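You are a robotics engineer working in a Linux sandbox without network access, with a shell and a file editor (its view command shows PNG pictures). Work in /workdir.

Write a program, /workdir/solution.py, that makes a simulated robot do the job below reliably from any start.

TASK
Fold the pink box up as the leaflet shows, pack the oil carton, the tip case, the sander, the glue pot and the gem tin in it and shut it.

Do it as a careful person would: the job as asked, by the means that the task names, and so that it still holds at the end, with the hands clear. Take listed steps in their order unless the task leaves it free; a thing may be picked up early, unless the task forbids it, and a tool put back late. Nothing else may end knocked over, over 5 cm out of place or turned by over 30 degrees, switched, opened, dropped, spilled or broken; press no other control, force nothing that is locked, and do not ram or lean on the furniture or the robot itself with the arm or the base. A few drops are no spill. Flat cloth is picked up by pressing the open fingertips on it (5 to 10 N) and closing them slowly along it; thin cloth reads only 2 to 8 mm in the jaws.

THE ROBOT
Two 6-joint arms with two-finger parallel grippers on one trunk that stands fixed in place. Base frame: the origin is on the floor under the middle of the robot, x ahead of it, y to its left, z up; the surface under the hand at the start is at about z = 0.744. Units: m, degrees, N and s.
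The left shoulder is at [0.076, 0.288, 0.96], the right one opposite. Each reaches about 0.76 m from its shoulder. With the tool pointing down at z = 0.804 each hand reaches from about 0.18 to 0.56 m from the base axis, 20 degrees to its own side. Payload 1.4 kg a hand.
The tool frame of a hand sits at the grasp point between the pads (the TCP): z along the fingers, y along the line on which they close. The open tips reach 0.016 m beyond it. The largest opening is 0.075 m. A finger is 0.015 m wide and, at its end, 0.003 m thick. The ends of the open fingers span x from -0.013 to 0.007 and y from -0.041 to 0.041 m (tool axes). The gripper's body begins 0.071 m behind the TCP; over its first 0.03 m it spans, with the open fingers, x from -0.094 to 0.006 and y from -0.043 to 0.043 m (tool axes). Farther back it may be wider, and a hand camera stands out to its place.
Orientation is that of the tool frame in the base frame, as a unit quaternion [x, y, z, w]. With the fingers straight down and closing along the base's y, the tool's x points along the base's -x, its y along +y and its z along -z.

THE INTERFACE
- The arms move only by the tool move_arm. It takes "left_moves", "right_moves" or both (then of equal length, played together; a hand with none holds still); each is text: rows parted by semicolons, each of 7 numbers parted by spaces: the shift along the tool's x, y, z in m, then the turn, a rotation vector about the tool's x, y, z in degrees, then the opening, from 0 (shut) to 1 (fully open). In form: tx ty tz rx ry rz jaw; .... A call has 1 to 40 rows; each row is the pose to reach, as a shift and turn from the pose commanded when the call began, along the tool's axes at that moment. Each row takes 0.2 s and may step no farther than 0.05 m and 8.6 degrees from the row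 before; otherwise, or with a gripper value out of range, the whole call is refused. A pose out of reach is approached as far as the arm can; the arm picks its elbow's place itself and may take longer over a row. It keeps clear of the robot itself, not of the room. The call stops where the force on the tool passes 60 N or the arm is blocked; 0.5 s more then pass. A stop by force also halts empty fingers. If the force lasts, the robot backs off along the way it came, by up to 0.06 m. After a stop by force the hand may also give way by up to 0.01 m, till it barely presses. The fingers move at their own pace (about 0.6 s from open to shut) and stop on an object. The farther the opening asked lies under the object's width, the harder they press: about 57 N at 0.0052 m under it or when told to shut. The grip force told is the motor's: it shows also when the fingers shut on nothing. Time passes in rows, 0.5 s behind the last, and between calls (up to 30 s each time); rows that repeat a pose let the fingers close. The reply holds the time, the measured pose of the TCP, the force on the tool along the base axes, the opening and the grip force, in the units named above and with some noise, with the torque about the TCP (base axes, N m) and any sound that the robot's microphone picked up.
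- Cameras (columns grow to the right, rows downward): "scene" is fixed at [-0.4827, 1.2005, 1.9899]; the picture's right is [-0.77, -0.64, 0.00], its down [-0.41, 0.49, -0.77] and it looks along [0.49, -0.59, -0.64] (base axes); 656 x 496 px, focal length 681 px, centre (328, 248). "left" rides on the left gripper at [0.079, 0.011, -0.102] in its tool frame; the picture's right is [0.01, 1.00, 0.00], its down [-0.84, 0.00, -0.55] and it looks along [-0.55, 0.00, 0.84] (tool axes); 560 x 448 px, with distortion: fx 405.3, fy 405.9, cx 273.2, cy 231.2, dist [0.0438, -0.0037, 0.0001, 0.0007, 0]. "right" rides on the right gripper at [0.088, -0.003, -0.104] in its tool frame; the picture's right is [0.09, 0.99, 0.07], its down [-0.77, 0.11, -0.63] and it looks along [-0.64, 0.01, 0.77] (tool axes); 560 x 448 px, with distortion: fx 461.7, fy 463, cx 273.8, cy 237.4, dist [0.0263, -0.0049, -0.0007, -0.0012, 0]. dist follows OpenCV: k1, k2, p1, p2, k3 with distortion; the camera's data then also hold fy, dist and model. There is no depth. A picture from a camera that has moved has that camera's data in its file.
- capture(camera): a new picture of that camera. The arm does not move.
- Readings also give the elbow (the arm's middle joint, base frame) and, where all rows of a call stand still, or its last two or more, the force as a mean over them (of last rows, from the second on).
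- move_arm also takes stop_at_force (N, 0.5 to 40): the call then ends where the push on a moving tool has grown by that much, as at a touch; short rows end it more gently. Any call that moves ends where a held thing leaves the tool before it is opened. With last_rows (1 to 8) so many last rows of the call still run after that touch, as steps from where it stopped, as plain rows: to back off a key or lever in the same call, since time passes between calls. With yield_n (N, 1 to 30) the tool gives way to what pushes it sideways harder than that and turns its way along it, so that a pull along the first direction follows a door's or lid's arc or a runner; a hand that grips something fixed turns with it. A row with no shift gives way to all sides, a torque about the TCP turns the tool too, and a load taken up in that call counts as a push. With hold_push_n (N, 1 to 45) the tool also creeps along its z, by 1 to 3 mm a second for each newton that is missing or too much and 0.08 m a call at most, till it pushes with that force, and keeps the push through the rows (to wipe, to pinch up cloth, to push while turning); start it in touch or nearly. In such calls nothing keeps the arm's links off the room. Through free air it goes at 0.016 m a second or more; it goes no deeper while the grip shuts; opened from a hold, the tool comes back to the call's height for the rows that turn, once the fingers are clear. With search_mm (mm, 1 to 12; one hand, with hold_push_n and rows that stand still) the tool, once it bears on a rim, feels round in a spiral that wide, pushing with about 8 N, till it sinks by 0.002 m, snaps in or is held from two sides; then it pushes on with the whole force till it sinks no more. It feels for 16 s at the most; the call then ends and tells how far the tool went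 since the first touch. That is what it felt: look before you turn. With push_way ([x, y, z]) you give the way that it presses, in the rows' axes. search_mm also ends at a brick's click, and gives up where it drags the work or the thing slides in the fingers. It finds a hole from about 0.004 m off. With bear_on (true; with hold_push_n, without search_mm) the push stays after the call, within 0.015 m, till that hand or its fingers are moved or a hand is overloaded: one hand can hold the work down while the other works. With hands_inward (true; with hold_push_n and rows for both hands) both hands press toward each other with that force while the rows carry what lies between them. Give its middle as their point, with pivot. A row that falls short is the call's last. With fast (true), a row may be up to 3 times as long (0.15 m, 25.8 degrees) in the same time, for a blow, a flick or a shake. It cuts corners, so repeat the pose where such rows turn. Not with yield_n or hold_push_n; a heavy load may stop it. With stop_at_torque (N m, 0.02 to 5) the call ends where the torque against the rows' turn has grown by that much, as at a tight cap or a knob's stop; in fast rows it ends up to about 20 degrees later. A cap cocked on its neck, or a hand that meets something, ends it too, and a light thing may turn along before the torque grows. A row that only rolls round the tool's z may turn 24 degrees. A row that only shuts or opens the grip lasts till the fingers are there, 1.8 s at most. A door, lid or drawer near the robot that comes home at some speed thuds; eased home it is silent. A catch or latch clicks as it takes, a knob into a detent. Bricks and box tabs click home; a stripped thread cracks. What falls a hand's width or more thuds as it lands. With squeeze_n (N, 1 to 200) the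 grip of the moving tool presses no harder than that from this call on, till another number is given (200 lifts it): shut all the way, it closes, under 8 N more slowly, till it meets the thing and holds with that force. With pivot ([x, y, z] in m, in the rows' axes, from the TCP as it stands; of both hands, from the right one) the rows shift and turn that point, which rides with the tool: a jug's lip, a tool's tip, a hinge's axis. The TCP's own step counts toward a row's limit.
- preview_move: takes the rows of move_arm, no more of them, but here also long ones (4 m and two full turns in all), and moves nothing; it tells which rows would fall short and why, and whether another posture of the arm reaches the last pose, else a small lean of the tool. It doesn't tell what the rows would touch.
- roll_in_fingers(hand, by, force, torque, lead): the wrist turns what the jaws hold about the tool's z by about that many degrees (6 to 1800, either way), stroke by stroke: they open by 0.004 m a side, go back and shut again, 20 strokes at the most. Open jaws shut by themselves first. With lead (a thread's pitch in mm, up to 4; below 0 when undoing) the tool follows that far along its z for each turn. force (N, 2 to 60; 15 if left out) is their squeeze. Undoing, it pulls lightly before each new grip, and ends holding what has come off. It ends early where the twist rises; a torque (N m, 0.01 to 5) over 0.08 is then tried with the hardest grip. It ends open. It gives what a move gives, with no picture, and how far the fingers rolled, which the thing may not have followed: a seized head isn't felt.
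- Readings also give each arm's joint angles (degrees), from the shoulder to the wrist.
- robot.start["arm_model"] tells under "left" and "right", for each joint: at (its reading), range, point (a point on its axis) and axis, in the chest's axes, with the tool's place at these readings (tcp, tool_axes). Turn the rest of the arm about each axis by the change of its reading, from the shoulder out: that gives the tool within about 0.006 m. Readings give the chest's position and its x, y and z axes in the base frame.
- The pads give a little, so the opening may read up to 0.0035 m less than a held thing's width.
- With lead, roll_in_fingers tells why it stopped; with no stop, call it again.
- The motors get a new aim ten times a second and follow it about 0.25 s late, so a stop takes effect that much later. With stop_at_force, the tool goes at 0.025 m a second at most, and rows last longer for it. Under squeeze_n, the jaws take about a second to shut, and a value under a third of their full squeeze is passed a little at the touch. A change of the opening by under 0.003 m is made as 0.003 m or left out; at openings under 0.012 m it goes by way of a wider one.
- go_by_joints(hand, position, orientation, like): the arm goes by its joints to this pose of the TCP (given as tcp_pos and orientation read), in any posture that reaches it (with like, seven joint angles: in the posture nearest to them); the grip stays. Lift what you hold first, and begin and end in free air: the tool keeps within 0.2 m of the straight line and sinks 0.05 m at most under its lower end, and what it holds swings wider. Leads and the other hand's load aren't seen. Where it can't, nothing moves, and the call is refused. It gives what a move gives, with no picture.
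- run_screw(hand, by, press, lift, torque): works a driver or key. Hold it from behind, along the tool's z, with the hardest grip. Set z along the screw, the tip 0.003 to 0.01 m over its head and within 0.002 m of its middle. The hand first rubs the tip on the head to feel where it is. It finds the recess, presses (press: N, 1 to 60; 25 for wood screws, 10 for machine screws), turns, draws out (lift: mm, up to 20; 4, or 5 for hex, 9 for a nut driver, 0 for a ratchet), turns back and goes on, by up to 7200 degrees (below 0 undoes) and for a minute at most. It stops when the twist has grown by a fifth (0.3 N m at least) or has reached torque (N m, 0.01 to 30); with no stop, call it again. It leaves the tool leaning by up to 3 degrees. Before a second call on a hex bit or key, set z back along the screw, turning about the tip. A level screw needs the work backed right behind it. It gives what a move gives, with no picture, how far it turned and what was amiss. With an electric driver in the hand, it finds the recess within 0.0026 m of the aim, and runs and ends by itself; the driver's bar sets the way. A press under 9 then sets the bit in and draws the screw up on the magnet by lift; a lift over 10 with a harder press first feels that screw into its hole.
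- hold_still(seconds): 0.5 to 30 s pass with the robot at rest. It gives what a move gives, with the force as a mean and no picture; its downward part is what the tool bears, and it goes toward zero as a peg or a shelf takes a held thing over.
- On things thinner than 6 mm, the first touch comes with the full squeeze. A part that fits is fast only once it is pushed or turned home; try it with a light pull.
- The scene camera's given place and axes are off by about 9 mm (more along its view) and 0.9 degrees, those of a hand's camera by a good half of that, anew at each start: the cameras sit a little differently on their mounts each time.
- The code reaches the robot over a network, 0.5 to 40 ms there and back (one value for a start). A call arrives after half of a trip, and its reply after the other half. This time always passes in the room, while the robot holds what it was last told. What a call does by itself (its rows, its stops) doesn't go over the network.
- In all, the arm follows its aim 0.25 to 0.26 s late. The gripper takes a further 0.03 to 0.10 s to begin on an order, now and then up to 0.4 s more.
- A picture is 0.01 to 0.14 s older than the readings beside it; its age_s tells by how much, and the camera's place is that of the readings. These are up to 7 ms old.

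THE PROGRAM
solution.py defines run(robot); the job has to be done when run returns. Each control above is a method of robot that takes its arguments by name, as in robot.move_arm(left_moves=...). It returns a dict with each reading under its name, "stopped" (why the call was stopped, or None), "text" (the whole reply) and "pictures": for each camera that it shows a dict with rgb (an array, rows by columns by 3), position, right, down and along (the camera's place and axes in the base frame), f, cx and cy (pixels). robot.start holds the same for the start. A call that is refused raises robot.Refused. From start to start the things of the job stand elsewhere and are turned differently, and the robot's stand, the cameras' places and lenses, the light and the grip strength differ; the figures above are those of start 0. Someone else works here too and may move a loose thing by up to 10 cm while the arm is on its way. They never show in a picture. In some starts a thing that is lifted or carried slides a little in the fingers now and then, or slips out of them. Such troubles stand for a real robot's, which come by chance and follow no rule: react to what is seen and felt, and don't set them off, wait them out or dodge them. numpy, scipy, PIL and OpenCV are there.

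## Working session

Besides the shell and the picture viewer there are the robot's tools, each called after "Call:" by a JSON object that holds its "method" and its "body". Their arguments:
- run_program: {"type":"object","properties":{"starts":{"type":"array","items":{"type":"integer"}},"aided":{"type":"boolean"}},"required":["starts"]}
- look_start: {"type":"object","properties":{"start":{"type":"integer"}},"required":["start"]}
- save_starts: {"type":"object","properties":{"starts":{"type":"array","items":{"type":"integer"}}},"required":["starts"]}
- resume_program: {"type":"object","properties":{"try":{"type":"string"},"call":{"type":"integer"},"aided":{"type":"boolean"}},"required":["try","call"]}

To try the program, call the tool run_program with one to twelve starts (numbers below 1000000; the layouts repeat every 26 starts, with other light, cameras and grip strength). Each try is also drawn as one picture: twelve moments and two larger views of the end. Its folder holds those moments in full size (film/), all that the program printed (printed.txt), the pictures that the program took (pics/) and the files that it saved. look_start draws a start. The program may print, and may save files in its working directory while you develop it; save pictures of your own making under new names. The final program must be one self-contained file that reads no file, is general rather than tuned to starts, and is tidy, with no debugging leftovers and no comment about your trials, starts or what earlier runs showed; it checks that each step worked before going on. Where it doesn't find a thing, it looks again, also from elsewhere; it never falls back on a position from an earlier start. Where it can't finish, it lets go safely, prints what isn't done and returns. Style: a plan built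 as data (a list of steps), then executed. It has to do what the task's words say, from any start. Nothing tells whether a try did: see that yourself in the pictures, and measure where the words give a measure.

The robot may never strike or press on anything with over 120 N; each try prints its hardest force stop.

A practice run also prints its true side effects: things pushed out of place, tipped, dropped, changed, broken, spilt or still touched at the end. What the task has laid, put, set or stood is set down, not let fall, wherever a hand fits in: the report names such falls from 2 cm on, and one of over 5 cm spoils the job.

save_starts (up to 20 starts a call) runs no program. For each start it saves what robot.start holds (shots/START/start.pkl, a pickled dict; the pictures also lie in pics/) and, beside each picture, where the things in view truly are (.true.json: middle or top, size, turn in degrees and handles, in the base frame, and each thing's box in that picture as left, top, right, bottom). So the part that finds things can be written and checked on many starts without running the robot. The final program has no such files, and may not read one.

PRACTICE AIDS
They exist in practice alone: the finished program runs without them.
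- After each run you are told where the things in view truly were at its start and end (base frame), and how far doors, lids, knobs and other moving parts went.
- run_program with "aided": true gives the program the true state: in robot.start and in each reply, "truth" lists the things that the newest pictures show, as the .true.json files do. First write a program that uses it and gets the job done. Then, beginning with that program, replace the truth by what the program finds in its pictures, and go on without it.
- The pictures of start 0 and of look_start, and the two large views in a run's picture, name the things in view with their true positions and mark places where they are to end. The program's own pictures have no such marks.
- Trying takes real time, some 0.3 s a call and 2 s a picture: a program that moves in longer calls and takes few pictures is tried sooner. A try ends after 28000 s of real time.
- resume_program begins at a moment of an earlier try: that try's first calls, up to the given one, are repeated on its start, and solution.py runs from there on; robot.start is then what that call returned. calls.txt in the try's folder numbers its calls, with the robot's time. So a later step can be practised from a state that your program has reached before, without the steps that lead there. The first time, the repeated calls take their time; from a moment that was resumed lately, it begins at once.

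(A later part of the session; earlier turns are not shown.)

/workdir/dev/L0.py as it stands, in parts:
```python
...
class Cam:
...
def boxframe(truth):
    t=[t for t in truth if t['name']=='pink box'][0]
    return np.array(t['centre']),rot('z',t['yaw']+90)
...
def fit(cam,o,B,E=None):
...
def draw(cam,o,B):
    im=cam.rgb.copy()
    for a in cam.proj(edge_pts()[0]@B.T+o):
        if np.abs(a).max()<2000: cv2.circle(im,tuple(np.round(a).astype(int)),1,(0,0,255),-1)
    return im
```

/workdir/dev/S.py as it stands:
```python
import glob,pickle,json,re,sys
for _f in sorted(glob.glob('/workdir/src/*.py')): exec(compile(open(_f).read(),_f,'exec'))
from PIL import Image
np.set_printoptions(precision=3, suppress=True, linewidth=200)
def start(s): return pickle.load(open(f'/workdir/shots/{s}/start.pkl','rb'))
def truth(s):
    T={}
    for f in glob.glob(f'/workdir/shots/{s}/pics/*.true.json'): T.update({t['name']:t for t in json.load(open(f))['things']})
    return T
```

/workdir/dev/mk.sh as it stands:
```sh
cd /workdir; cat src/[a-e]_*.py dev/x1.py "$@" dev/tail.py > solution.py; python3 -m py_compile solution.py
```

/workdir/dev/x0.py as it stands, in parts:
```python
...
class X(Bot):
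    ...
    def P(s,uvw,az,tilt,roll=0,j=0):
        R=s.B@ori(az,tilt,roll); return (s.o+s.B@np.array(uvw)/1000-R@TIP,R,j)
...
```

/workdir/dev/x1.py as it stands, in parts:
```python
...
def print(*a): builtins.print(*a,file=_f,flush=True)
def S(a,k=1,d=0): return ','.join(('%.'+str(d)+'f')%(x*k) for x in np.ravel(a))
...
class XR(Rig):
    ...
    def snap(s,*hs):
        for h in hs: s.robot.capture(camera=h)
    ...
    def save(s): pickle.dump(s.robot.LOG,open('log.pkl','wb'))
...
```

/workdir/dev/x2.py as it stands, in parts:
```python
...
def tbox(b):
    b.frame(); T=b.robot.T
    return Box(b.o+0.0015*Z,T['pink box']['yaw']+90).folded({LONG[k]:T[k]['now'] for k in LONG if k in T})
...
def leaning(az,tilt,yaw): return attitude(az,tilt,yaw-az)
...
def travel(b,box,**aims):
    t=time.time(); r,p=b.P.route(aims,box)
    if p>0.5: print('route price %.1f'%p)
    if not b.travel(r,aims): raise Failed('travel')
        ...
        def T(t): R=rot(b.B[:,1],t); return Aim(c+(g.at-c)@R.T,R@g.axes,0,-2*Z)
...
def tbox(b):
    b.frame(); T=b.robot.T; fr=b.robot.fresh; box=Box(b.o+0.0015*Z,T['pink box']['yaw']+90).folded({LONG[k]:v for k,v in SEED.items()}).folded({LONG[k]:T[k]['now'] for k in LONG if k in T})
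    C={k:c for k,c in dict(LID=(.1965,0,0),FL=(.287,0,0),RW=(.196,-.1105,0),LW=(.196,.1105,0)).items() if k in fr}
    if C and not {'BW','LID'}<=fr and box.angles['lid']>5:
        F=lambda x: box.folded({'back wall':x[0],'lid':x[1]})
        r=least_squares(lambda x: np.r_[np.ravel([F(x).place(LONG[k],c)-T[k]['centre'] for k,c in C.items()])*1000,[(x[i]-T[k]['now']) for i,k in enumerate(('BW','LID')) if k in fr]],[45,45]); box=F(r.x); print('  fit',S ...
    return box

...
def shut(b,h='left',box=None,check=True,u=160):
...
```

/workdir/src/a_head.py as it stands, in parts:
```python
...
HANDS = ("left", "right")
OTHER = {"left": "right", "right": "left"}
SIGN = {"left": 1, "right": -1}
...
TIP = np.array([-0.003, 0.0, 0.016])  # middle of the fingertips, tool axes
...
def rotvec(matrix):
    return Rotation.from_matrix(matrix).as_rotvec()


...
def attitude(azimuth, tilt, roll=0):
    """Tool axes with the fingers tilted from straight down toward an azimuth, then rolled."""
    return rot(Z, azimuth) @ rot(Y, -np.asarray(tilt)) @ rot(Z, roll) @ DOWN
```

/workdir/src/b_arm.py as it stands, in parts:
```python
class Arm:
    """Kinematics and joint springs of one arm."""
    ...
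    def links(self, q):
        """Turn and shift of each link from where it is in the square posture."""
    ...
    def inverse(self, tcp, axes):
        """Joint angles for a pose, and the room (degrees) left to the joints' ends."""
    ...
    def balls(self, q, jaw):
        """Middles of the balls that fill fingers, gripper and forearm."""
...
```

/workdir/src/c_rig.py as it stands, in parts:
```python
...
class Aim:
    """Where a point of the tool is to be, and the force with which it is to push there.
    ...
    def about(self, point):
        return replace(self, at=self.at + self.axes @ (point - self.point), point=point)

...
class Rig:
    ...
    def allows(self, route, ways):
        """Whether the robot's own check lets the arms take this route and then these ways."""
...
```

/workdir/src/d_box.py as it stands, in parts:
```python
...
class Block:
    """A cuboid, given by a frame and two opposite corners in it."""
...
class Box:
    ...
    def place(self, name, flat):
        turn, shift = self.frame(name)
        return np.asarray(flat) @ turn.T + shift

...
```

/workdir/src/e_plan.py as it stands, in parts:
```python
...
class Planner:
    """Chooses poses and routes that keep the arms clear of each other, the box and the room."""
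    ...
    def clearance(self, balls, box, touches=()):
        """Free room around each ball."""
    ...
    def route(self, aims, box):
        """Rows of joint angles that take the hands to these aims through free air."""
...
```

View /workdir/tmp/a.png

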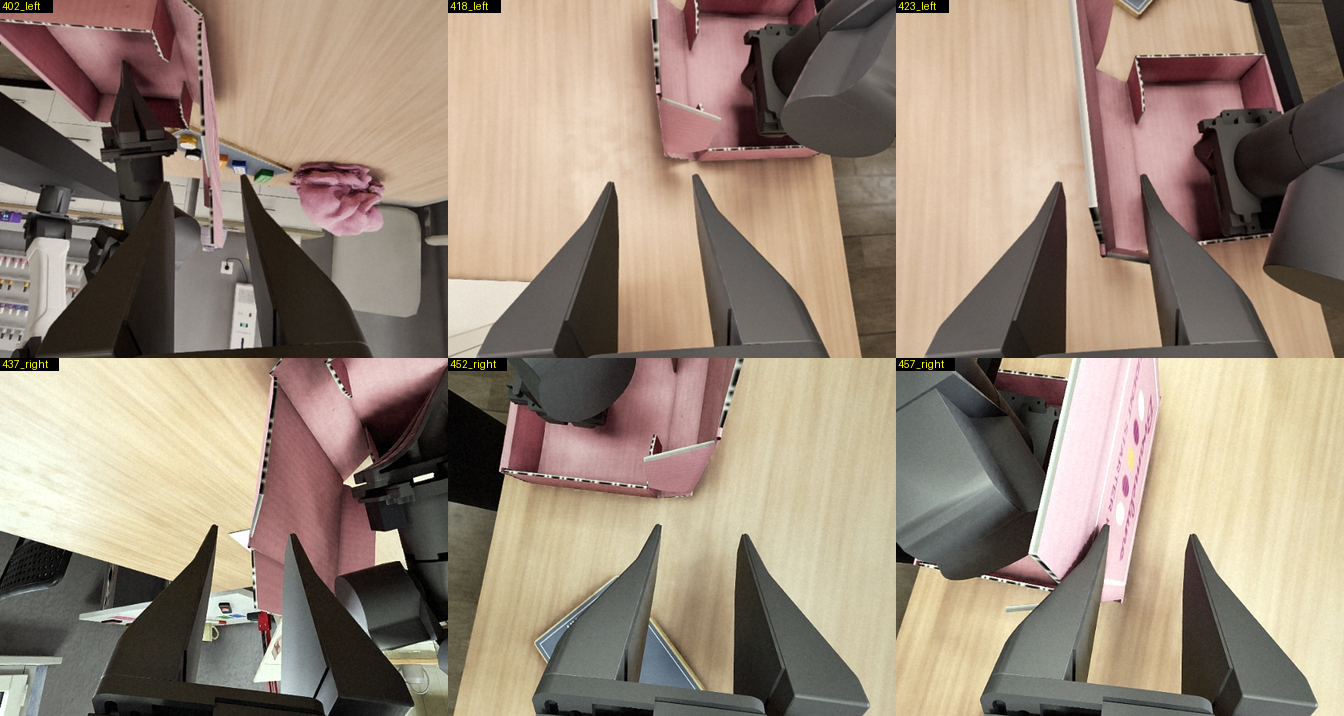

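```bash
cd /workdir
cat dev/fit0.py | head -40; cat runs/069_start15/pics/402_left.json | head -c 900; ls runs/069_start15/pics | head -8; ls runs/00[589]*/log.pkl
```

```text
from scipy.optimize import least_squares
from scipy.ndimage import map_coordinates
HALF=[(-179,0),(-179,37),(-182,39),(-182,68),(-179,70),(-179,93),(-131,93),(-131,98.5),(-131,134),(-116,143),(-76,143),(-73,145),(73,145),(76,143),(113,143),(127.5,134),(127.5,98.5),(128,94),(135,107),(150,119),(170,128),(256,128),(268,92),(268,84),(306,74),(306,0)]
SLOT=[(-73.5,36),(-68.5,36),(-68.5,71),(-73.5,71),(-73.5,36)]
def edge_pts(half=None,slot=None,step=4):
    P=[];N=[];I=[];k=0
    for line in (half or HALF,slot or SLOT):
        for a,b in zip(line[:-1],line[1:]):
            a=np.array(a,float);b=np.array(b,float);L=np.linalg.norm(b-a);k+=1
            if L<4.5: continue
            n=max(1,int(L/step)); t=(np.arange(n)+.5)/n; d=(b-a)/L
            for sg in (1,-1):
                P+=list((a+np.outer(t,b-a))*[1,sg]); N+=[np.array([-d[1],d[0]*sg])]*n; I+=[(k-1,x) for x in t]
    P=np.array(P);N=np.array(N)
    return np.c_[P,np.full(len(P),1.5)]/1000,np.c_[N,np.zeros(len(N))],np.array(I)
def pink(rgb):
    f=rgb.astype(np.float32); return cv2.GaussianBlur((f[...,0]+f[...,2])/2-f[...,1],(0,0),0.8)
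def fingers(rgb):
    m=(cv2.GaussianBlur(rgb,(0,0),1).max(2)<95).astype(np.uint8)
    return cv2.dilate(cv2.morphologyEx(m,cv2.MORPH_OPEN,np.ones((11,11))),np.ones((13,13)))
def fit(cam,o,B,E=None):
    P,N,I=E or edge_pts(); P=P@B.T+o; N=N@B.T; F=pink(cam.rgb); M=fingers(cam.rgb); H,W=F.shape
    p0,R0=cam.p.copy(),cam.R.copy(); x=np.zeros(6)
    def setx(x): cam.p=p0+x[:3]; cam.R=Rot.from_rotvec(x[3:]).as_matrix()@R0
    for rad in (40,30,20,12,8,5,4,4):
        a=cam.proj(P); t=cam.proj(P+np.cross([0,0,1],N)*1e-3)-a; n=np.c_[t[:,1],-t[:,0]]; n/=np.linalg.norm(n,axis=1)[:,None]+1e-9
        n*=np.sign(np.sum(n*(cam.proj(P+N*1e-3)-a),1))[:,None]
        ok=(a[:,0]>4)&(a[:,0]<W-5)&(a[:,1]>4)&(a[:,1]<H-5)&(((P-cam.p)@cam.R)[:,2]>0.02)
        s=np.arange(-rad,rad+.1,.5); S=a[:,None]+n[:,None]*s[None,:,None]
        f=map_coordinates(F,[S[...,1],S[...,0]],order=1,mode='nearest'); m=map_coordinates(M,[S[...,1],S[...,0]],order=0,cval=1)
        g=np.zeros_like(f); g[:,3:-3]=f[:,:-6]-f[:,6:]; g[m>0]=0
        k=np.argmax(g*np.exp(-.5*(s/rad)**2),1); ok&=g[np.arange(len(k)),k]>9
        tgt=(a+n*s[k][:,None])[ok]
        def res(x):
            setx(x); return np.r_[np.sum((cam.proj(P[ok])-tgt)*n[ok],1),x[:3]/0.02,x[3:]/0.1]
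        r=least_squares(res,x,loss='cauchy',f_scale=rad/5,x_scale=[.01]*3+[.03]*3); x=r.x; e=res(x)[:-6]
    on=cam.on(tgt,P[0,2])
    return x,e,I[ok],np.sum((on-P[ok])*N[ok],1)*1000,(on-o)@B*1000
def draw(cam,o,B):
    im=cam.rgb.copy()
{"position": [0.469, 0.3429, 0.9566], "right": [0.9937, -0.0609, -0.0938], "down": [0.0735, -0.2766, 0.9582], "along": [-0.0843, -0.959, -0.2704], "f": 360.6, "cx": 272.0, "cy": 225.7, "fy": 360.6, "dist": [0.035, 0.0023, 0.0006, 0.0009, 0], "model": "radial", "age_s": 0.071}386_scene.json
386_scene.png
387_scene.json
387_scene.png
388_left.json
388_left.png
396_scene.json
396_scene.png
runs/005_start15/log.pkl
runs/008_start15/log.pkl
runs/009_start15/log.pkl
```

```bash
cd /workdir; cat > dev/e30.py <<'EOF'
def run(robot):
    b=XR(robot); b.P=Planner(b); b.snap('scene','left'); box=tbox(b); b.P.table=b.o[2]+0.03; rs=np.random.default_rng(1)
    b.P.obstacles['leaflet']=Block(np.eye(3),np.array([0.46,b.o[1]+0.13,0.74]),np.array([0,0,0.]),np.array([.3,.55,.3]))
    home=dict(b.aim)
    for h in HANDS:
        pic=robot.start['pictures'][h]; p,R=(np.array(robot.start[h+'_tcp_pos']),Rotation.from_quat(robot.start[h+'_orientation']).as_matrix()); c=(pic['position']-p)@R; al=np.array(pic['along'])@R
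        o=OTHER[h]; travel(b,box,**{o:Aim(np.array([.25,SIGN[o]*.42,.92]),attitude(SIGN[o]*30,10),1.)}); n=0
        while n<16:
            ax=leaning(rs.uniform(-180,180),rs.uniform(0,70),rs.uniform(-180,180)); d=ax@al
            if d[2]>-0.6: continue
            a=Aim(box.place('floor',[rs.uniform(-.08,.05),rs.uniform(-.04,.04),0])-d*rs.uniform(.26,.4),ax,[1.,0.,.5][n%3],point=c).about(TIP)
            q,room=b.arm[h].inverse(*a.pose)
            if room<5 or b.P.clearance(b.arm[h].balls(q,1),box).min()<0.02: continue
            r,pr=b.P.route({h:a},box)
            if pr>1 or not b.allows(r,{h:[a]}): continue
            b.travel(r,{h:a}); b.snap(h); n+=1
    b.snap('scene'); b.save(); pickle.dump({k:v for k,v in robot.start.items()},open('start.pkl','wb'))
EOF
bash dev/mk.sh dev/x2.py dev/e30.py; cat dev/tail.py
```

```text
_run=run
def run(robot):
    try: _run(robot)
    except Exception:
        import traceback; print(traceback.format_exc()[-500:])
```

Call:
{"method": "run_program", "body": {"starts": [15,0,10,21], "aided": true}}

```text
start 15: the program ran to its end; ended at 167 s after 103 calls; force stops 0; side effects: none; picture: runs/070_start15/film.png
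truly, at the start (base frame, m): pink box middle [0.407, 0.054, 0.741], turned -92.0 degrees; oil carton middle [0.534, -0.373, 0.757], turned 80.0 degrees; pink box inside top [0.409, 0.054, 0.742], turned -92.0 degrees; tip case middle [0.472, -0.321, 0.756], turned 96.0 degrees; sander middle [0.426, -0.288, 0.757], turned 80.0 degrees; glue pot middle [0.368, -0.253, 0.757], turned 171.0 degrees; gem tin middle [0.367, -0.18, 0.758], turned -13.0 degrees; pink box wall top middle [0.279, 0.059, 0.741], turned to -0.0 degrees (shut 90.0, open 0.0); pink box inner wall middle [0.252, 0.06, 0.741], turned to 0.0 degrees (shut 90.0, open 0.0); pink box front wall middle [0.307, 0.058, 0.741], turned to -0.0 degrees (shut 90.0, open 0.0); pink box right front ear middle [0.301, -0.063, 0.741], turned to -0.0 degrees (shut 90.0, open 0.0); kit goods board middle [0.444, -0.285, 0.744], turned -131.0 degrees; pink box right side middle [0.403, -0.066, 0.741], turned to 0.0 degrees (shut 90.0, open 0.0); pink box left front ear middle [0.309, 0.178, 0.741], turned to -0.0 degrees (shut 90.0, open 0.0); pink box left side middle [0.412, 0.175, 0.741], turned to 0.0 degrees (shut 90.0, open 0.0); pink box back wall middle [0.508, 0.051, 0.741], turned to -0.0 degrees (shut 90.0, open 0.0)
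truly, at the end (base frame, m): pink box middle [0.407, 0.054, 0.741], turned -92.0 degrees; oil carton middle [0.534, -0.373, 0.757], turned 80.0 degrees; pink box inside top [0.409, 0.054, 0.742], turned -92.0 degrees; tip case middle [0.472, -0.321, 0.756], turned 96.0 degrees; sander middle [0.426, -0.288, 0.757], turned 80.0 degrees; glue pot middle [0.368, -0.253, 0.757], turned 171.0 degrees; gem tin middle [0.367, -0.18, 0.758], turned -13.0 degrees; pink box right front ear middle [0.301, -0.063, 0.741], turned to -0.0 degrees (shut 90.0, open 0.0); pink box right side middle [0.403, -0.066, 0.741], turned to 0.0 degrees (shut 90.0, open 0.0); pink box front wall middle [0.307, 0.058, 0.741], turned to -0.0 degrees (shut 90.0, open 0.0); pink box wall top middle [0.279, 0.059, 0.741], turned to -0.0 degrees (shut 90.0, open 0.0); pink box inner wall middle [0.252, 0.06, 0.741], turned to 0.0 degrees (shut 90.0, open 0.0); pink box right back ear middle [0.503, -0.07, 0.741], turned to 0.0 degrees (shut 90.0, open 0.0); kit goods board middle [0.444, -0.285, 0.744], turned -131.0 degrees; pink box back wall middle [0.508, 0.051, 0.741], turned to -0.0 degrees (shut 90.0, open 0.0); pink box left front ear middle [0.309, 0.178, 0.741], turned to -0.0 degrees (shut 90.0, open 0.0)
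truly, parts that move: pink box wall top turns from 90 (shut) to 0 (open) degrees: -0 at the start, -0 to -0 on the way, -0 at the end; pink box inner wall turns from 90 (shut) to 0 (open) degrees: 0 at the start, 0 to 0 on the way, 0 at the end; pink box front wall turns from 90 (shut) to 0 (open) degrees: -0 at the start, -0 to -0 on the way, -0 at the end; pink box right front ear turns from 90 (shut) to 0 (open) degrees: -0 at the start, -0 to -0 on the way, -0 at the end; pink box right side turns from 90 (shut) to 0 (open) degrees: 0 at the start, 0 to 0 on the way, 0 at the end; pink box left front ear turns from 90 (shut) to 0 (open) degrees: -0 at the start, -0 to -0 on the way, -0 at the end; pink box left side turns from 90 (shut) to 0 (open) degrees: 0 at the start, 0 to 0 on the way, 0 at the end; pink box back wall turns from 90 (shut) to 0 (open) degrees: -0 at the start, -0 to -0 on the way, -0 at the end

start 0: the program ran to its end; ended at 178 s after 104 calls; force stops 0; side effects: none; picture: runs/070_start0/film.png
truly, at the start (base frame, m): pink box middle [0.391, 0.14, 0.746], turned -95.0 degrees; oil carton middle [0.503, -0.237, 0.761], turned 67.0 degrees; pink box inside top [0.393, 0.14, 0.747], turned -95.0 degrees; tip case middle [0.432, -0.192, 0.761], turned -121.0 degrees; sander middle [0.386, -0.177, 0.762], turned -115.0 degrees; glue pot middle [0.342, -0.166, 0.762], turned -162.0 degrees; gem tin middle [0.307, -0.115, 0.762], turned 36.0 degrees; pink box right front ear middle [0.278, 0.03, 0.746], turned to -0.0 degrees (shut 90.0, open 0.0); pink box front wall middle [0.291, 0.15, 0.746], turned to -0.0 degrees (shut 90.0, open 0.0); pink box right side middle [0.38, 0.02, 0.746], turned to 0.0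 degrees (shut 90.0, open 0.0); kit goods board middle [0.39, -0.184, 0.748], turned -111.0 degrees; pink box wall top middle [0.264, 0.153, 0.746], turned to -0.0 degrees (shut 90.0, open 0.0); pink box inner wall middle [0.237, 0.155, 0.746], turned to 0.0 degrees (shut 90.0, open 0.0); pink box right back ear middle [0.48, 0.011, 0.746], turned to 0.0 degrees (shut 90.0, open 0.0); pink box back wall middle [0.492, 0.131, 0.746], turned to -0.0 degrees (shut 90.0, open 0.0); pink box left front ear middle [0.301, 0.27, 0.746], turned to -0.0 degrees (shut 90.0, open 0.0)
truly, at the end (base frame, m): pink box middle [0.391, 0.14, 0.746], turned -95.0 degrees; pink box inside top [0.393, 0.14, 0.747], turned -95.0 degrees; pink box right front ear middle [0.278, 0.03, 0.746], turned to -0.0 degrees (shut 90.0, open 0.0); pink box right side middle [0.38, 0.02, 0.746], turned to 0.0 degrees (shut 90.0, open 0.0); pink box front wall middle [0.291, 0.15, 0.746], turned to -0.0 degrees (shut 90.0, open 0.0); pink box wall top middle [0.264, 0.153, 0.746], turned to -0.0 degrees (shut 90.0, open 0.0); pink box right back ear middle [0.48, 0.011, 0.746], turned to 0.0 degrees (shut 90.0, open 0.0); pink box inner wall middle [0.237, 0.155, 0.746], turned to 0.0 degrees (shut 90.0, open 0.0); pink box left front ear middle [0.301, 0.27, 0.746], turned to -0.0 degrees (shut 90.0, open 0.0); kit goods board middle [0.39, -0.184, 0.748], turned -111.0 degrees; pink box back wall middle [0.492, 0.131, 0.746], turned to -0.0 degrees (shut 90.0, open 0.0); pink box left side middle [0.403, 0.26, 0.746], turned to 0.0 degrees (shut 90.0, open 0.0); pink box right lid wing middle [0.579, 0.011, 0.746], turned to 0.0 degrees (shut 90.0, open 0.0); pink box lid middle [0.587, 0.122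, 0.746], turned to 0.0 degrees (shut 90.0, open 0.0); pink box left back ear middle [0.503, 0.251, 0.746], turned to 0.0 degrees (shut 90.0, open 0.0); leaflet middle [0.569, 0.525, 0.877], turned -87.0 degrees
truly, parts that move: pink box right front ear turns from 90 (shut) to 0 (open) degrees: -0 at the start, -0 to -0 on the way, -0 at the end; pink box front wall turns from 90 (shut) to 0 (open) degrees: -0 at the start, -0 to -0 on the way, -0 at the end; pink box right side turns from 90 (shut) to 0 (open) degrees: 0 at the start, 0 to 0 on the way, 0 at the end; pink box wall top turns from 90 (shut) to 0 (open) degrees: -0 at the start, -0 to -0 on the way, -0 at the end; pink box inner wall turns from 90 (shut) to 0 (open) degrees: 0 at the start, 0 to 0 on the way, 0 at the end; pink box right back ear turns from 90 (shut) to 0 (open) degrees: 0 at the start, 0 to 0 on the way, 0 at the end; pink box back wall turns from 90 (shut) to 0 (open) degrees: -0 at the start, -0 to -0 on the way, -0 at the end; pink box left front ear turns from 90 (shut) to 0 (open) degrees: -0 at the start, -0 to -0 on the way, -0 at the end

start 10: the program ran to its end; ended at 156 s after 102 calls; force stops 0; side effects: none; picture: runs/070_start10/film.png
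truly, at the start (base frame, m): pink box middle [0.38, 0.153, 0.738], turned -79.0 degrees; oil carton middle [0.572, -0.078, 0.754], turned 77.0 degrees; pink box inside top [0.381, 0.153, 0.739], turned -79.0 degrees; tip case middle [0.512, -0.09, 0.753], turned 87.0 degrees; sander middle [0.446, -0.109, 0.754], turned -120.0 degrees; glue pot middle [0.375, -0.122, 0.754], turned -83.0 degrees; gem tin middle [0.345, -0.063, 0.755], turned 113.0 degrees; pink box front wall middle [0.281, 0.133, 0.738], turned to -0.0 degrees (shut 90.0, open 0.0); pink box left side middle [0.356, 0.271, 0.738], turned to 0.0 degrees (shut 90.0, open 0.0); pink box wall top middle [0.254, 0.128, 0.738], turned to -0.0 degrees (shut 90.0, open 0.0); pink box left front ear middle [0.256, 0.251, 0.738], turned to -0.0 degrees (shut 90.0, open 0.0); pink box back wall middle [0.479, 0.172, 0.738], turned to -0.0 degrees (shut 90.0, open 0.0); pink box inner wall middle [0.228, 0.122, 0.738], turned to -0.0 degrees (shut 90.0, open 0.0); pink box left back ear middle [0.454, 0.29, 0.738], turned to 0.0 degrees (shut 90.0, open 0.0); pink box right side middle [0.403, 0.034, 0.738], turned to 0.0 degrees (shut 90.0, open 0.0); pink box right front ear middle [0.303, 0.014, 0.738], turned to -0.0 degrees (shut 90.0, open 0.0)
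truly, at the end (base frame, m): pink box middle [0.38, 0.153, 0.738], turned -79.0 degrees; oil carton middle [0.572, -0.078, 0.754], turned 77.0 degrees; pink box inside top [0.381, 0.153, 0.739], turned -79.0 degrees; tip case middle [0.512, -0.09, 0.753], turned 87.0 degrees; sander middle [0.446, -0.109, 0.754], turned -120.0 degrees; gem tin middle [0.345, -0.063, 0.755], turned 113.0 degrees; pink box right side middle [0.403, 0.034, 0.738], turned to 0.0 degrees (shut 90.0, open 0.0); pink box right front ear middle [0.303, 0.014, 0.738], turned to -0.0 degrees (shut 90.0, open 0.0); kit goods board middle [0.459, -0.092, 0.741], turned -88.0 degrees; pink box right back ear middle [0.502, 0.054, 0.738], turned to 0.0 degrees (shut 90.0, open 0.0); pink box front wall middle [0.281, 0.133, 0.738], turned to -0.0 degrees (shut 90.0, open 0.0); pink box wall top middle [0.254, 0.128, 0.738], turned to -0.0 degrees (shut 90.0, open 0.0); pink box inner wall middle [0.228, 0.122, 0.738], turned to -0.0 degrees (shut 90.0, open 0.0); pink box left front ear middle [0.256, 0.251, 0.738], turned to -0.0 degrees (shut 90.0, open 0.0); pink box back wall middle [0.479, 0.172, 0.738], turned to -0.0 degrees (shut 90.0, open 0.0); pink box left side middle [0.356, 0.271, 0.738], turned to 0.0 degrees (shut 90.0, open 0.0)
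truly, parts that move: pink box front wall turns from 90 (shut) to 0 (open) degrees: -0 at the start, -0 to -0 on the way, -0 at the end; pink box left side turns from 90 (shut) to 0 (open) degrees: 0 at the start, 0 to 0 on the way, 0 at the end; pink box wall top turns from 90 (shut) to 0 (open) degrees: -0 at the start, -0 to -0 on the way, -0 at the end; pink box left front ear turns from 90 (shut) to 0 (open) degrees: -0 at the start, -0 to -0 on the way, -0 at the end; pink box back wall turns from 90 (shut) to 0 (open) degrees: -0 at the start, -0 to -0 on the way, -0 at the end; pink box inner wall turns from 90 (shut) to 0 (open) degrees: -0 at the start, -0 to -0 on the way, -0 at the end; pink box left back ear turns from 90 (shut) to 0 (open) degrees: 0 at the start, 0 to 0 on the way, 0 at the end; pink box right side turns from 90 (shut) to 0 (open) degrees: 0 at the start, 0 to 0 on the way, 0 at the end

start 21: the program ran to its end; ended at 172 s after 102 calls; force stops 0; side effects: none; picture: runs/070_start21/film.png
truly, at the start (base frame, m): pink box middle [0.35, 0.134, 0.748], turned -102.0 degrees; oil carton middle [0.406, -0.096, 0.764], turned -7.0 degrees; pink box inside top [0.352, 0.133, 0.749], turned -102.0 degrees; tip case middle [0.407, -0.158, 0.764], turned -146.0 degrees; sander middle [0.387, -0.217, 0.765], turned -27.0 degrees; glue pot middle [0.408, -0.293, 0.764], turned 178.0 degrees; gem tin middle [0.348, -0.339, 0.764], turned 11.0 degrees; pink box right front ear middle [0.225, 0.037, 0.748], turned to -0.0 degrees (shut 90.0, open 0.0); pink box right side middle [0.326, 0.016, 0.748], turned to 0.0 degrees (shut 90.0, open 0.0); pink box front wall middle [0.251, 0.154, 0.748], turned to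 -0.0 degrees (shut 90.0, open 0.0); pink box wall top middle [0.225, 0.16, 0.748], turned to -0.0 degrees (shut 90.0, open 0.0); pink box inner wall middle [0.198, 0.165, 0.748], turned to -0.0 degrees (shut 90.0, open 0.0); pink box right back ear middle [0.424, -0.005, 0.748], turned to 0.0 degrees (shut 90.0, open 0.0); pink box back wall middle [0.449, 0.113, 0.748], turned to -0.0 degrees (shut 90.0, open 0.0); kit goods board middle [0.399, -0.213, 0.751], turned -8.0 degrees; pink box left front ear middle [0.274, 0.273, 0.748], turned to -0.0 degrees (shut 90.0, open 0.0)
truly, at the end (base frame, m): pink box middle [0.35, 0.134, 0.748], turned -102.0 degrees; oil carton middle [0.406, -0.096, 0.764], turned -7.0 degrees; pink box inside top [0.352, 0.133, 0.749], turned -102.0 degrees; tip case middle [0.407, -0.158, 0.764], turned -146.0 degrees; sander middle [0.387, -0.217, 0.765], turned -27.0 degrees; glue pot middle [0.408, -0.293, 0.764], turned 178.0 degrees; pink box right side middle [0.326, 0.016, 0.748], turned to 0.0 degrees (shut 90.0, open 0.0); pink box right front ear middle [0.225, 0.037, 0.748], turned to -0.0 degrees (shut 90.0, open 0.0); pink box right back ear middle [0.424, -0.005, 0.748], turned to 0.0 degrees (shut 90.0, open 0.0); pink box front wall middle [0.251, 0.154, 0.748], turned to -0.0 degrees (shut 90.0, open 0.0); pink box left front ear middle [0.274, 0.273, 0.748], turned to -0.0 degrees (shut 90.0, open 0.0); pink box wall top middle [0.225, 0.16, 0.748], turned to -0.0 degrees (shut 90.0, open 0.0); pink box inner wall middle [0.198, 0.165, 0.748], turned to -0.0 degrees (shut 90.0, open 0.0); pink box back wall middle [0.449, 0.113, 0.748], turned to -0.0 degrees (shut 90.0, open 0.0); pink box left side middle [0.375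, 0.252, 0.748], turned to 0.0 degrees (shut 90.0, open 0.0); pink box right lid wing middle [0.523, -0.015, 0.748], turned to 0.0 degrees (shut 90.0, open 0.0)
truly, parts that move: pink box right front ear turns from 90 (shut) to 0 (open) degrees: -0 at the start, -0 to -0 on the way, -0 at the end; pink box right side turns from 90 (shut) to 0 (open) degrees: 0 at the start, 0 to 0 on the way, 0 at the end; pink box front wall turns from 90 (shut) to 0 (open) degrees: -0 at the start, -0 to -0 on the way, -0 at the end; pink box wall top turns from 90 (shut) to 0 (open) degrees: -0 at the start, -0 to -0 on the way, -0 at the end; pink box inner wall turns from 90 (shut) to 0 (open) degrees: -0 at the start, -0 to -0 on the way, -0 at the end; pink box right back ear turns from 90 (shut) to 0 (open) degrees: 0 at the start, 0 to 0 on the way, 0 at the end; pink box back wall turns from 90 (shut) to 0 (open) degrees: -0 at the start, -0 to -0 on the way, -0 at the end; pink box left front ear turns from 90 (shut) to 0 (open) degrees: -0 at the start, -0 to -0 on the way, -0 at the end
```

```bash
cd /workdir; cat > tmp/c1.py <<'EOF'
import sys; sys.path.insert(0,'dev')
from L0 import *
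for s in (15,0,10,21):
    L=pickle.load(open(f'runs/070_start{s}/log.pkl','rb')); st=pickle.load(open(f'runs/070_start{s}/start.pkl','rb')); o,B=boxframe(st['truth']); out=[]; ims=[]
    for e in L[2:-1]:
        c=Cam(e['pic']); x,r,*_=fit(c,o,B); good=(np.abs(r)<1.2).sum()
        out.append(dict(h=e['h'],read=e['read'],p0=Cam(e['pic']).p,R0=Cam(e['pic']).R,p=c.p,R=c.R,good=good,n=len(r)))
        im=draw(c,o,B); cv2.putText(im,'%d/%d'%(good,len(r)),(5,40),0,1.3,(255,0,0),3); ims.append(cv2.resize(im,None,fx=.4,fy=.4,interpolation=cv2.INTER_AREA))
    pickle.dump(out,open(f'tmp/cal{s}.pkl','wb')); print(s,[(int(v['good']),v['n']) for v in out])
    if s==0: Image.fromarray(np.vstack([np.hstack(ims[i:i+8]) for i in range(0,32,8)])).save('tmp/a.png')
EOF
python3 tmp/c1.py | tr -d ' '
```

```text
15[(226,273),(165,165),(220,248),(217,276),(226,251),(124,136),(207,237),(119,128),(185,192),(203,221),(233,257),(146,163),(182,197),(203,229),(147,158),(118,129),(150,176),(152,156),(164,187),(112,126),(192,242),(146,157),(172,204),(197,219),(243,287),(229,261),(130,160),(207,221),(149,170),(209,242),(202,226),(245,277)]
0[(145,170),(196,245),(215,261),(111,124),(213,251),(103,129),(200,247),(104,113),(133,163),(180,189),(170,189),(182,194),(201,228),(137,150),(156,214),(175,211),(90,100),(162,189),(184,211),(104,108),(173,219),(110,122),(170,181),(109,135),(154,166),(111,139),(180,195),(152,179),(161,169),(152,161),(99,111),(157,169)]
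10[(184,235),(200,240),(213,249),(149,170),(189,224),(141,158),(205,234),(176,196),(151,186),(209,255),(157,206),(151,165),(167,194),(193,234),(169,209),(108,122),(166,192),(159,196),(206,257),(127,167),(167,205),(189,215),(127,129),(203,234),(116,121),(158,175),(174,190),(152,183),(91,104),(120,135),(77,90),(169,199)]
21[(134,139),(139,165),(121,132),(175,226),(92,105),(101,111),(149,169),(143,160),(150,156),(175,206),(180,217),(149,168),(173,207),(160,191),(124,150),(121,129),(148,167),(158,169),(119,160),(132,149),(151,165),(144,153),(164,189),(164,173),(143,170),(124,135),(124,131),(212,250),(125,135),(220,255),(156,182),(157,168)]
```

View /workdir/tmp/a.png

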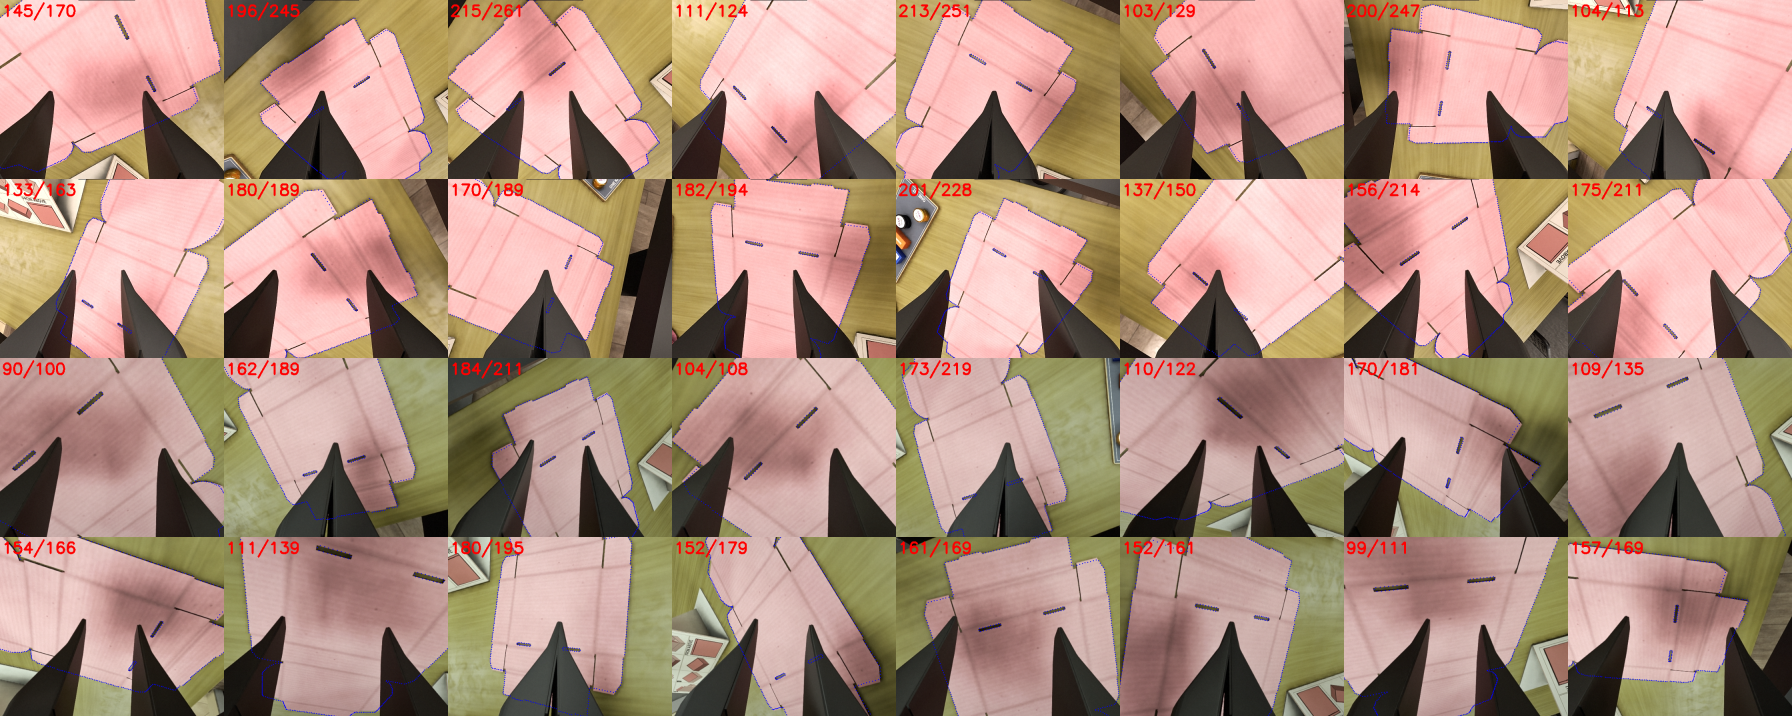

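```bash
cd /workdir; cat > tmp/c2.py <<'EOF'
exec(open('/workdir/dev/S.py').read())
def sk(v): return np.cross(np.eye(3),v)
def data(s,h):
    st=pickle.load(open(f'runs/070_start{s}/start.pkl','rb')); arm=Arm(st,h); D=[]
    for v in pickle.load(open(f'tmp/cal{s}.pkl','rb')):
        if v['h']!=h: continue
        p,R=np.array(v['read'][h+'_tcp_pos']),Rotation.from_quat(v['read'][h+'_orientation']).as_matrix(); q=arm.inverse(p,R)[0]; T,sh=arm.links(q)
        ax=np.einsum('kij,kj->ki',T,arm.axes); pt=np.einsum('kij,kj->ki',T,arm.points)+sh
        P=v['p0']+v['R0'][:,2]*0.3; y=np.r_[v['p']+v['R'][:,2]*0.3-P,rotvec(v['R']@v['R0'].T)]
        J=np.r_[np.cross(ax,P-pt).T,ax.T]; M=np.block([[R,-sk(P-v['p0'])@R],[0*R,R]]); W=np.block([[np.eye(3),-sk(P-[.4,.1,.74])],[0*R,np.eye(3)]])
        ms=[(1,(pt[1]+pt[2])/2,1.3),(2,(pt[2]+pt[3])/2,1.0),(3,pt[4],.45),(4,pt[5],.4),(5,p+R@[-.03,0,-.1],.7)]
        tau=np.array([sum(m*np.cross(c-pt[k],-9.81*Z)@ax[k] for l,c,m in ms if l>=k) for k in range(6)])
        D.append((y,J,M,W,tau,q,np.array(v['read'][h+'_joint angles'])[Arm.JOINTS]-q,P-(p+R@TIP)))
    return D
w=np.r_[[1000]*3,[57.3/.4]*3]
if __name__=='__main__':
  for s in (15,0,10,21):
    for h in HANDS:
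        D=data(s,h); y=np.concatenate([d[0]*w for d in D]); out='%d %s raw %.1f %.2f |'%(s,h[0],np.sqrt((y.reshape(-1,6)[:,:3]**2).sum(1).mean()),.4*np.sqrt((y.reshape(-1,6)[:,3:]**2).sum(1).mean()))
        for m in range(4):
            A=np.vstack([np.c_[J*.03,M*[.003,.003,.003,.006,.006,.006],W*[.001,.001,.001,.001,.001,.005],J*tau*np.array([.003,.003,.003,.02,.02,.02])*(m>0),J*np.tanh(tau/.1)*.01*(m==2),J*np.radians(q-[0,30,80,30,90,0])*.01*(m==3)]*w[:,None] for _,J,M,W,tau,q,*_ in D])
            x=np.linalg.solve(A.T@A+np.eye(A.shape[1]),A.T@y); r=(y-A@x).reshape(-1,6); out+=' %.1f %.2f |'%(np.sqrt((r[:,:3]**2).sum(1).mean()),.4*np.sqrt((r[:,3:]**2).sum(1).mean()))
            if m==2: xx=x
        print(out,'off',np.round(xx[:6]*1.72,1),'mount',np.round(xx[6:9]*3,1),'sag',np.round(xx[19:24],1),'bl',np.round(xx[25:30]*.57,1))
  print(np.array([d[6] for d in D]).std(0))
EOF
python3 tmp/c2.py
```

```text
15 l raw 8.4 2.36 | 1.4 0.40 | 1.1 0.37 | 1.1 0.37 | 1.0 0.33 | off [-1.2  0.5  0.3  1.2 -1.3  0.4] mount [-3.2  0.7  0.4] sag [-0.  -0.7  0.6  0.2 -0. ] bl [ 0.1  0.   0.  -0.  -0. ]
15 r raw 7.7 3.67 | 1.6 0.80 | 1.6 0.80 | 1.5 0.80 | 1.6 0.77 | off [ 0.6 -0.  -0.1 -0.5  2.3 -2. ] mount [ 1.4  3.4 -2.1] sag [ 0.   0.1  0.1 -0.5 -0.1] bl [-0.  -0.   0.2  0.1 -0.2]
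0 l raw 14.0 3.07 | 2.1 0.49 | 1.9 0.47 | 1.9 0.47 | 1.8 0.49 | off [-0.9  1.1 -0.4  2.2 -0.   1.1] mount [-1.9 -1.7  4.8] sag [-0.2 -0.4  0.2 -0.4 -0.1] bl [ 0.1 -0.   0.1  0.  -0.2]
0 r raw 13.6 3.20 | 1.7 0.56 | 1.6 0.55 | 1.6 0.53 | 1.4 0.53 | off [ 0.1 -0.2 -0.4  0.6  1.5 -2. ] mount [-0.3  1.9 10.2] sag [ 0.2  0.7  0.4 -0.4 -0.1] bl [-0.  -0.   0.   0.4 -0.2]
10 l raw 12.9 3.63 | 1.5 0.50 | 1.2 0.45 | 1.0 0.45 | 1.1 0.45 | off [ 1.2 -0.6  0.9 -0.9  3.1 -0.3] mount [ 1.3  2.  -4.4] sag [ 0.4 -0.7  0.  -0.4 -0.1] bl [-0.1  0.1  0.2  0.  -0.2]
10 r raw 10.4 1.96 | 2.2 0.60 | 1.9 0.60 | 1.9 0.59 | 1.8 0.58 | off [-0.6 -1.3  0.5 -1.7 -2.  -0.8] mount [ 2.3  1.4 -5.2] sag [ 0.5  0.9  0.3 -0.2  0. ] bl [-0.1  0.   0.1  0.2  0.2]
21 l raw 6.0 3.64 | 1.8 0.46 | 1.2 0.45 | 1.2 0.45 | 1.1 0.43 | off [-0.2 -1.6  1.  -1.6 -1.   3. ] mount [ 3.1 -2.1 -0.5] sag [ 0.8  0.   0.4  0.3 -0. ] bl [-0.2  0.1  0.1  0.  -0. ]
21 r raw 14.8 3.97 | 2.4 0.66 | 2.2 0.60 | 2.2 0.59 | 2.0 0.61 | off [ 1.1 -2.6  1.8 -3.4  1.1  2.9] mount [-3.4 -2.6 -0.1] sag [ 0.7  0.2 -0.   0.8  0.1] bl [-0.3  0.2  0.2  0.1  0.3]
[0.038 0.064 0.094 0.088 0.067 0.062]
```

```bash
cd /workdir
cat > tmp/p1.py <<'EOF'
exec(open('/workdir/dev/S.py').read())
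ims=[]
for s in range(26):
    P=start(s)['pictures']; rgb=P[('left','right')[s%4==3]]['rgb']; r,g,b=np.log(cv2.GaussianBlur(rgb.astype(np.float32),(0,0),.8)+12).transpose(2,0,1)
    m=np.minimum((r+b)/2-g,(r-g)*.7); v=cv2.applyColorMap(np.clip((m+.1)/.4*255,0,255).astype(np.uint8),cv2.COLORMAP_JET)[...,::-1]
    ims.append(cv2.resize(np.vstack([rgb,v]),None,fx=.33,fy=.33,interpolation=cv2.INTER_AREA))
ims.append(cv2.resize(cv2.applyColorMap(np.arange(0,256,32).astype(np.uint8)[:,None],cv2.COLORMAP_JET)[...,::-1],ims[0].shape[1::-1],interpolation=0))
Image.fromarray(np.vstack([np.hstack(ims[i:i+9]) for i in range(0,27,9)])).save('tmp/a.png')
EOF
python3 tmp/p1.py
```

```text
(no output)
```

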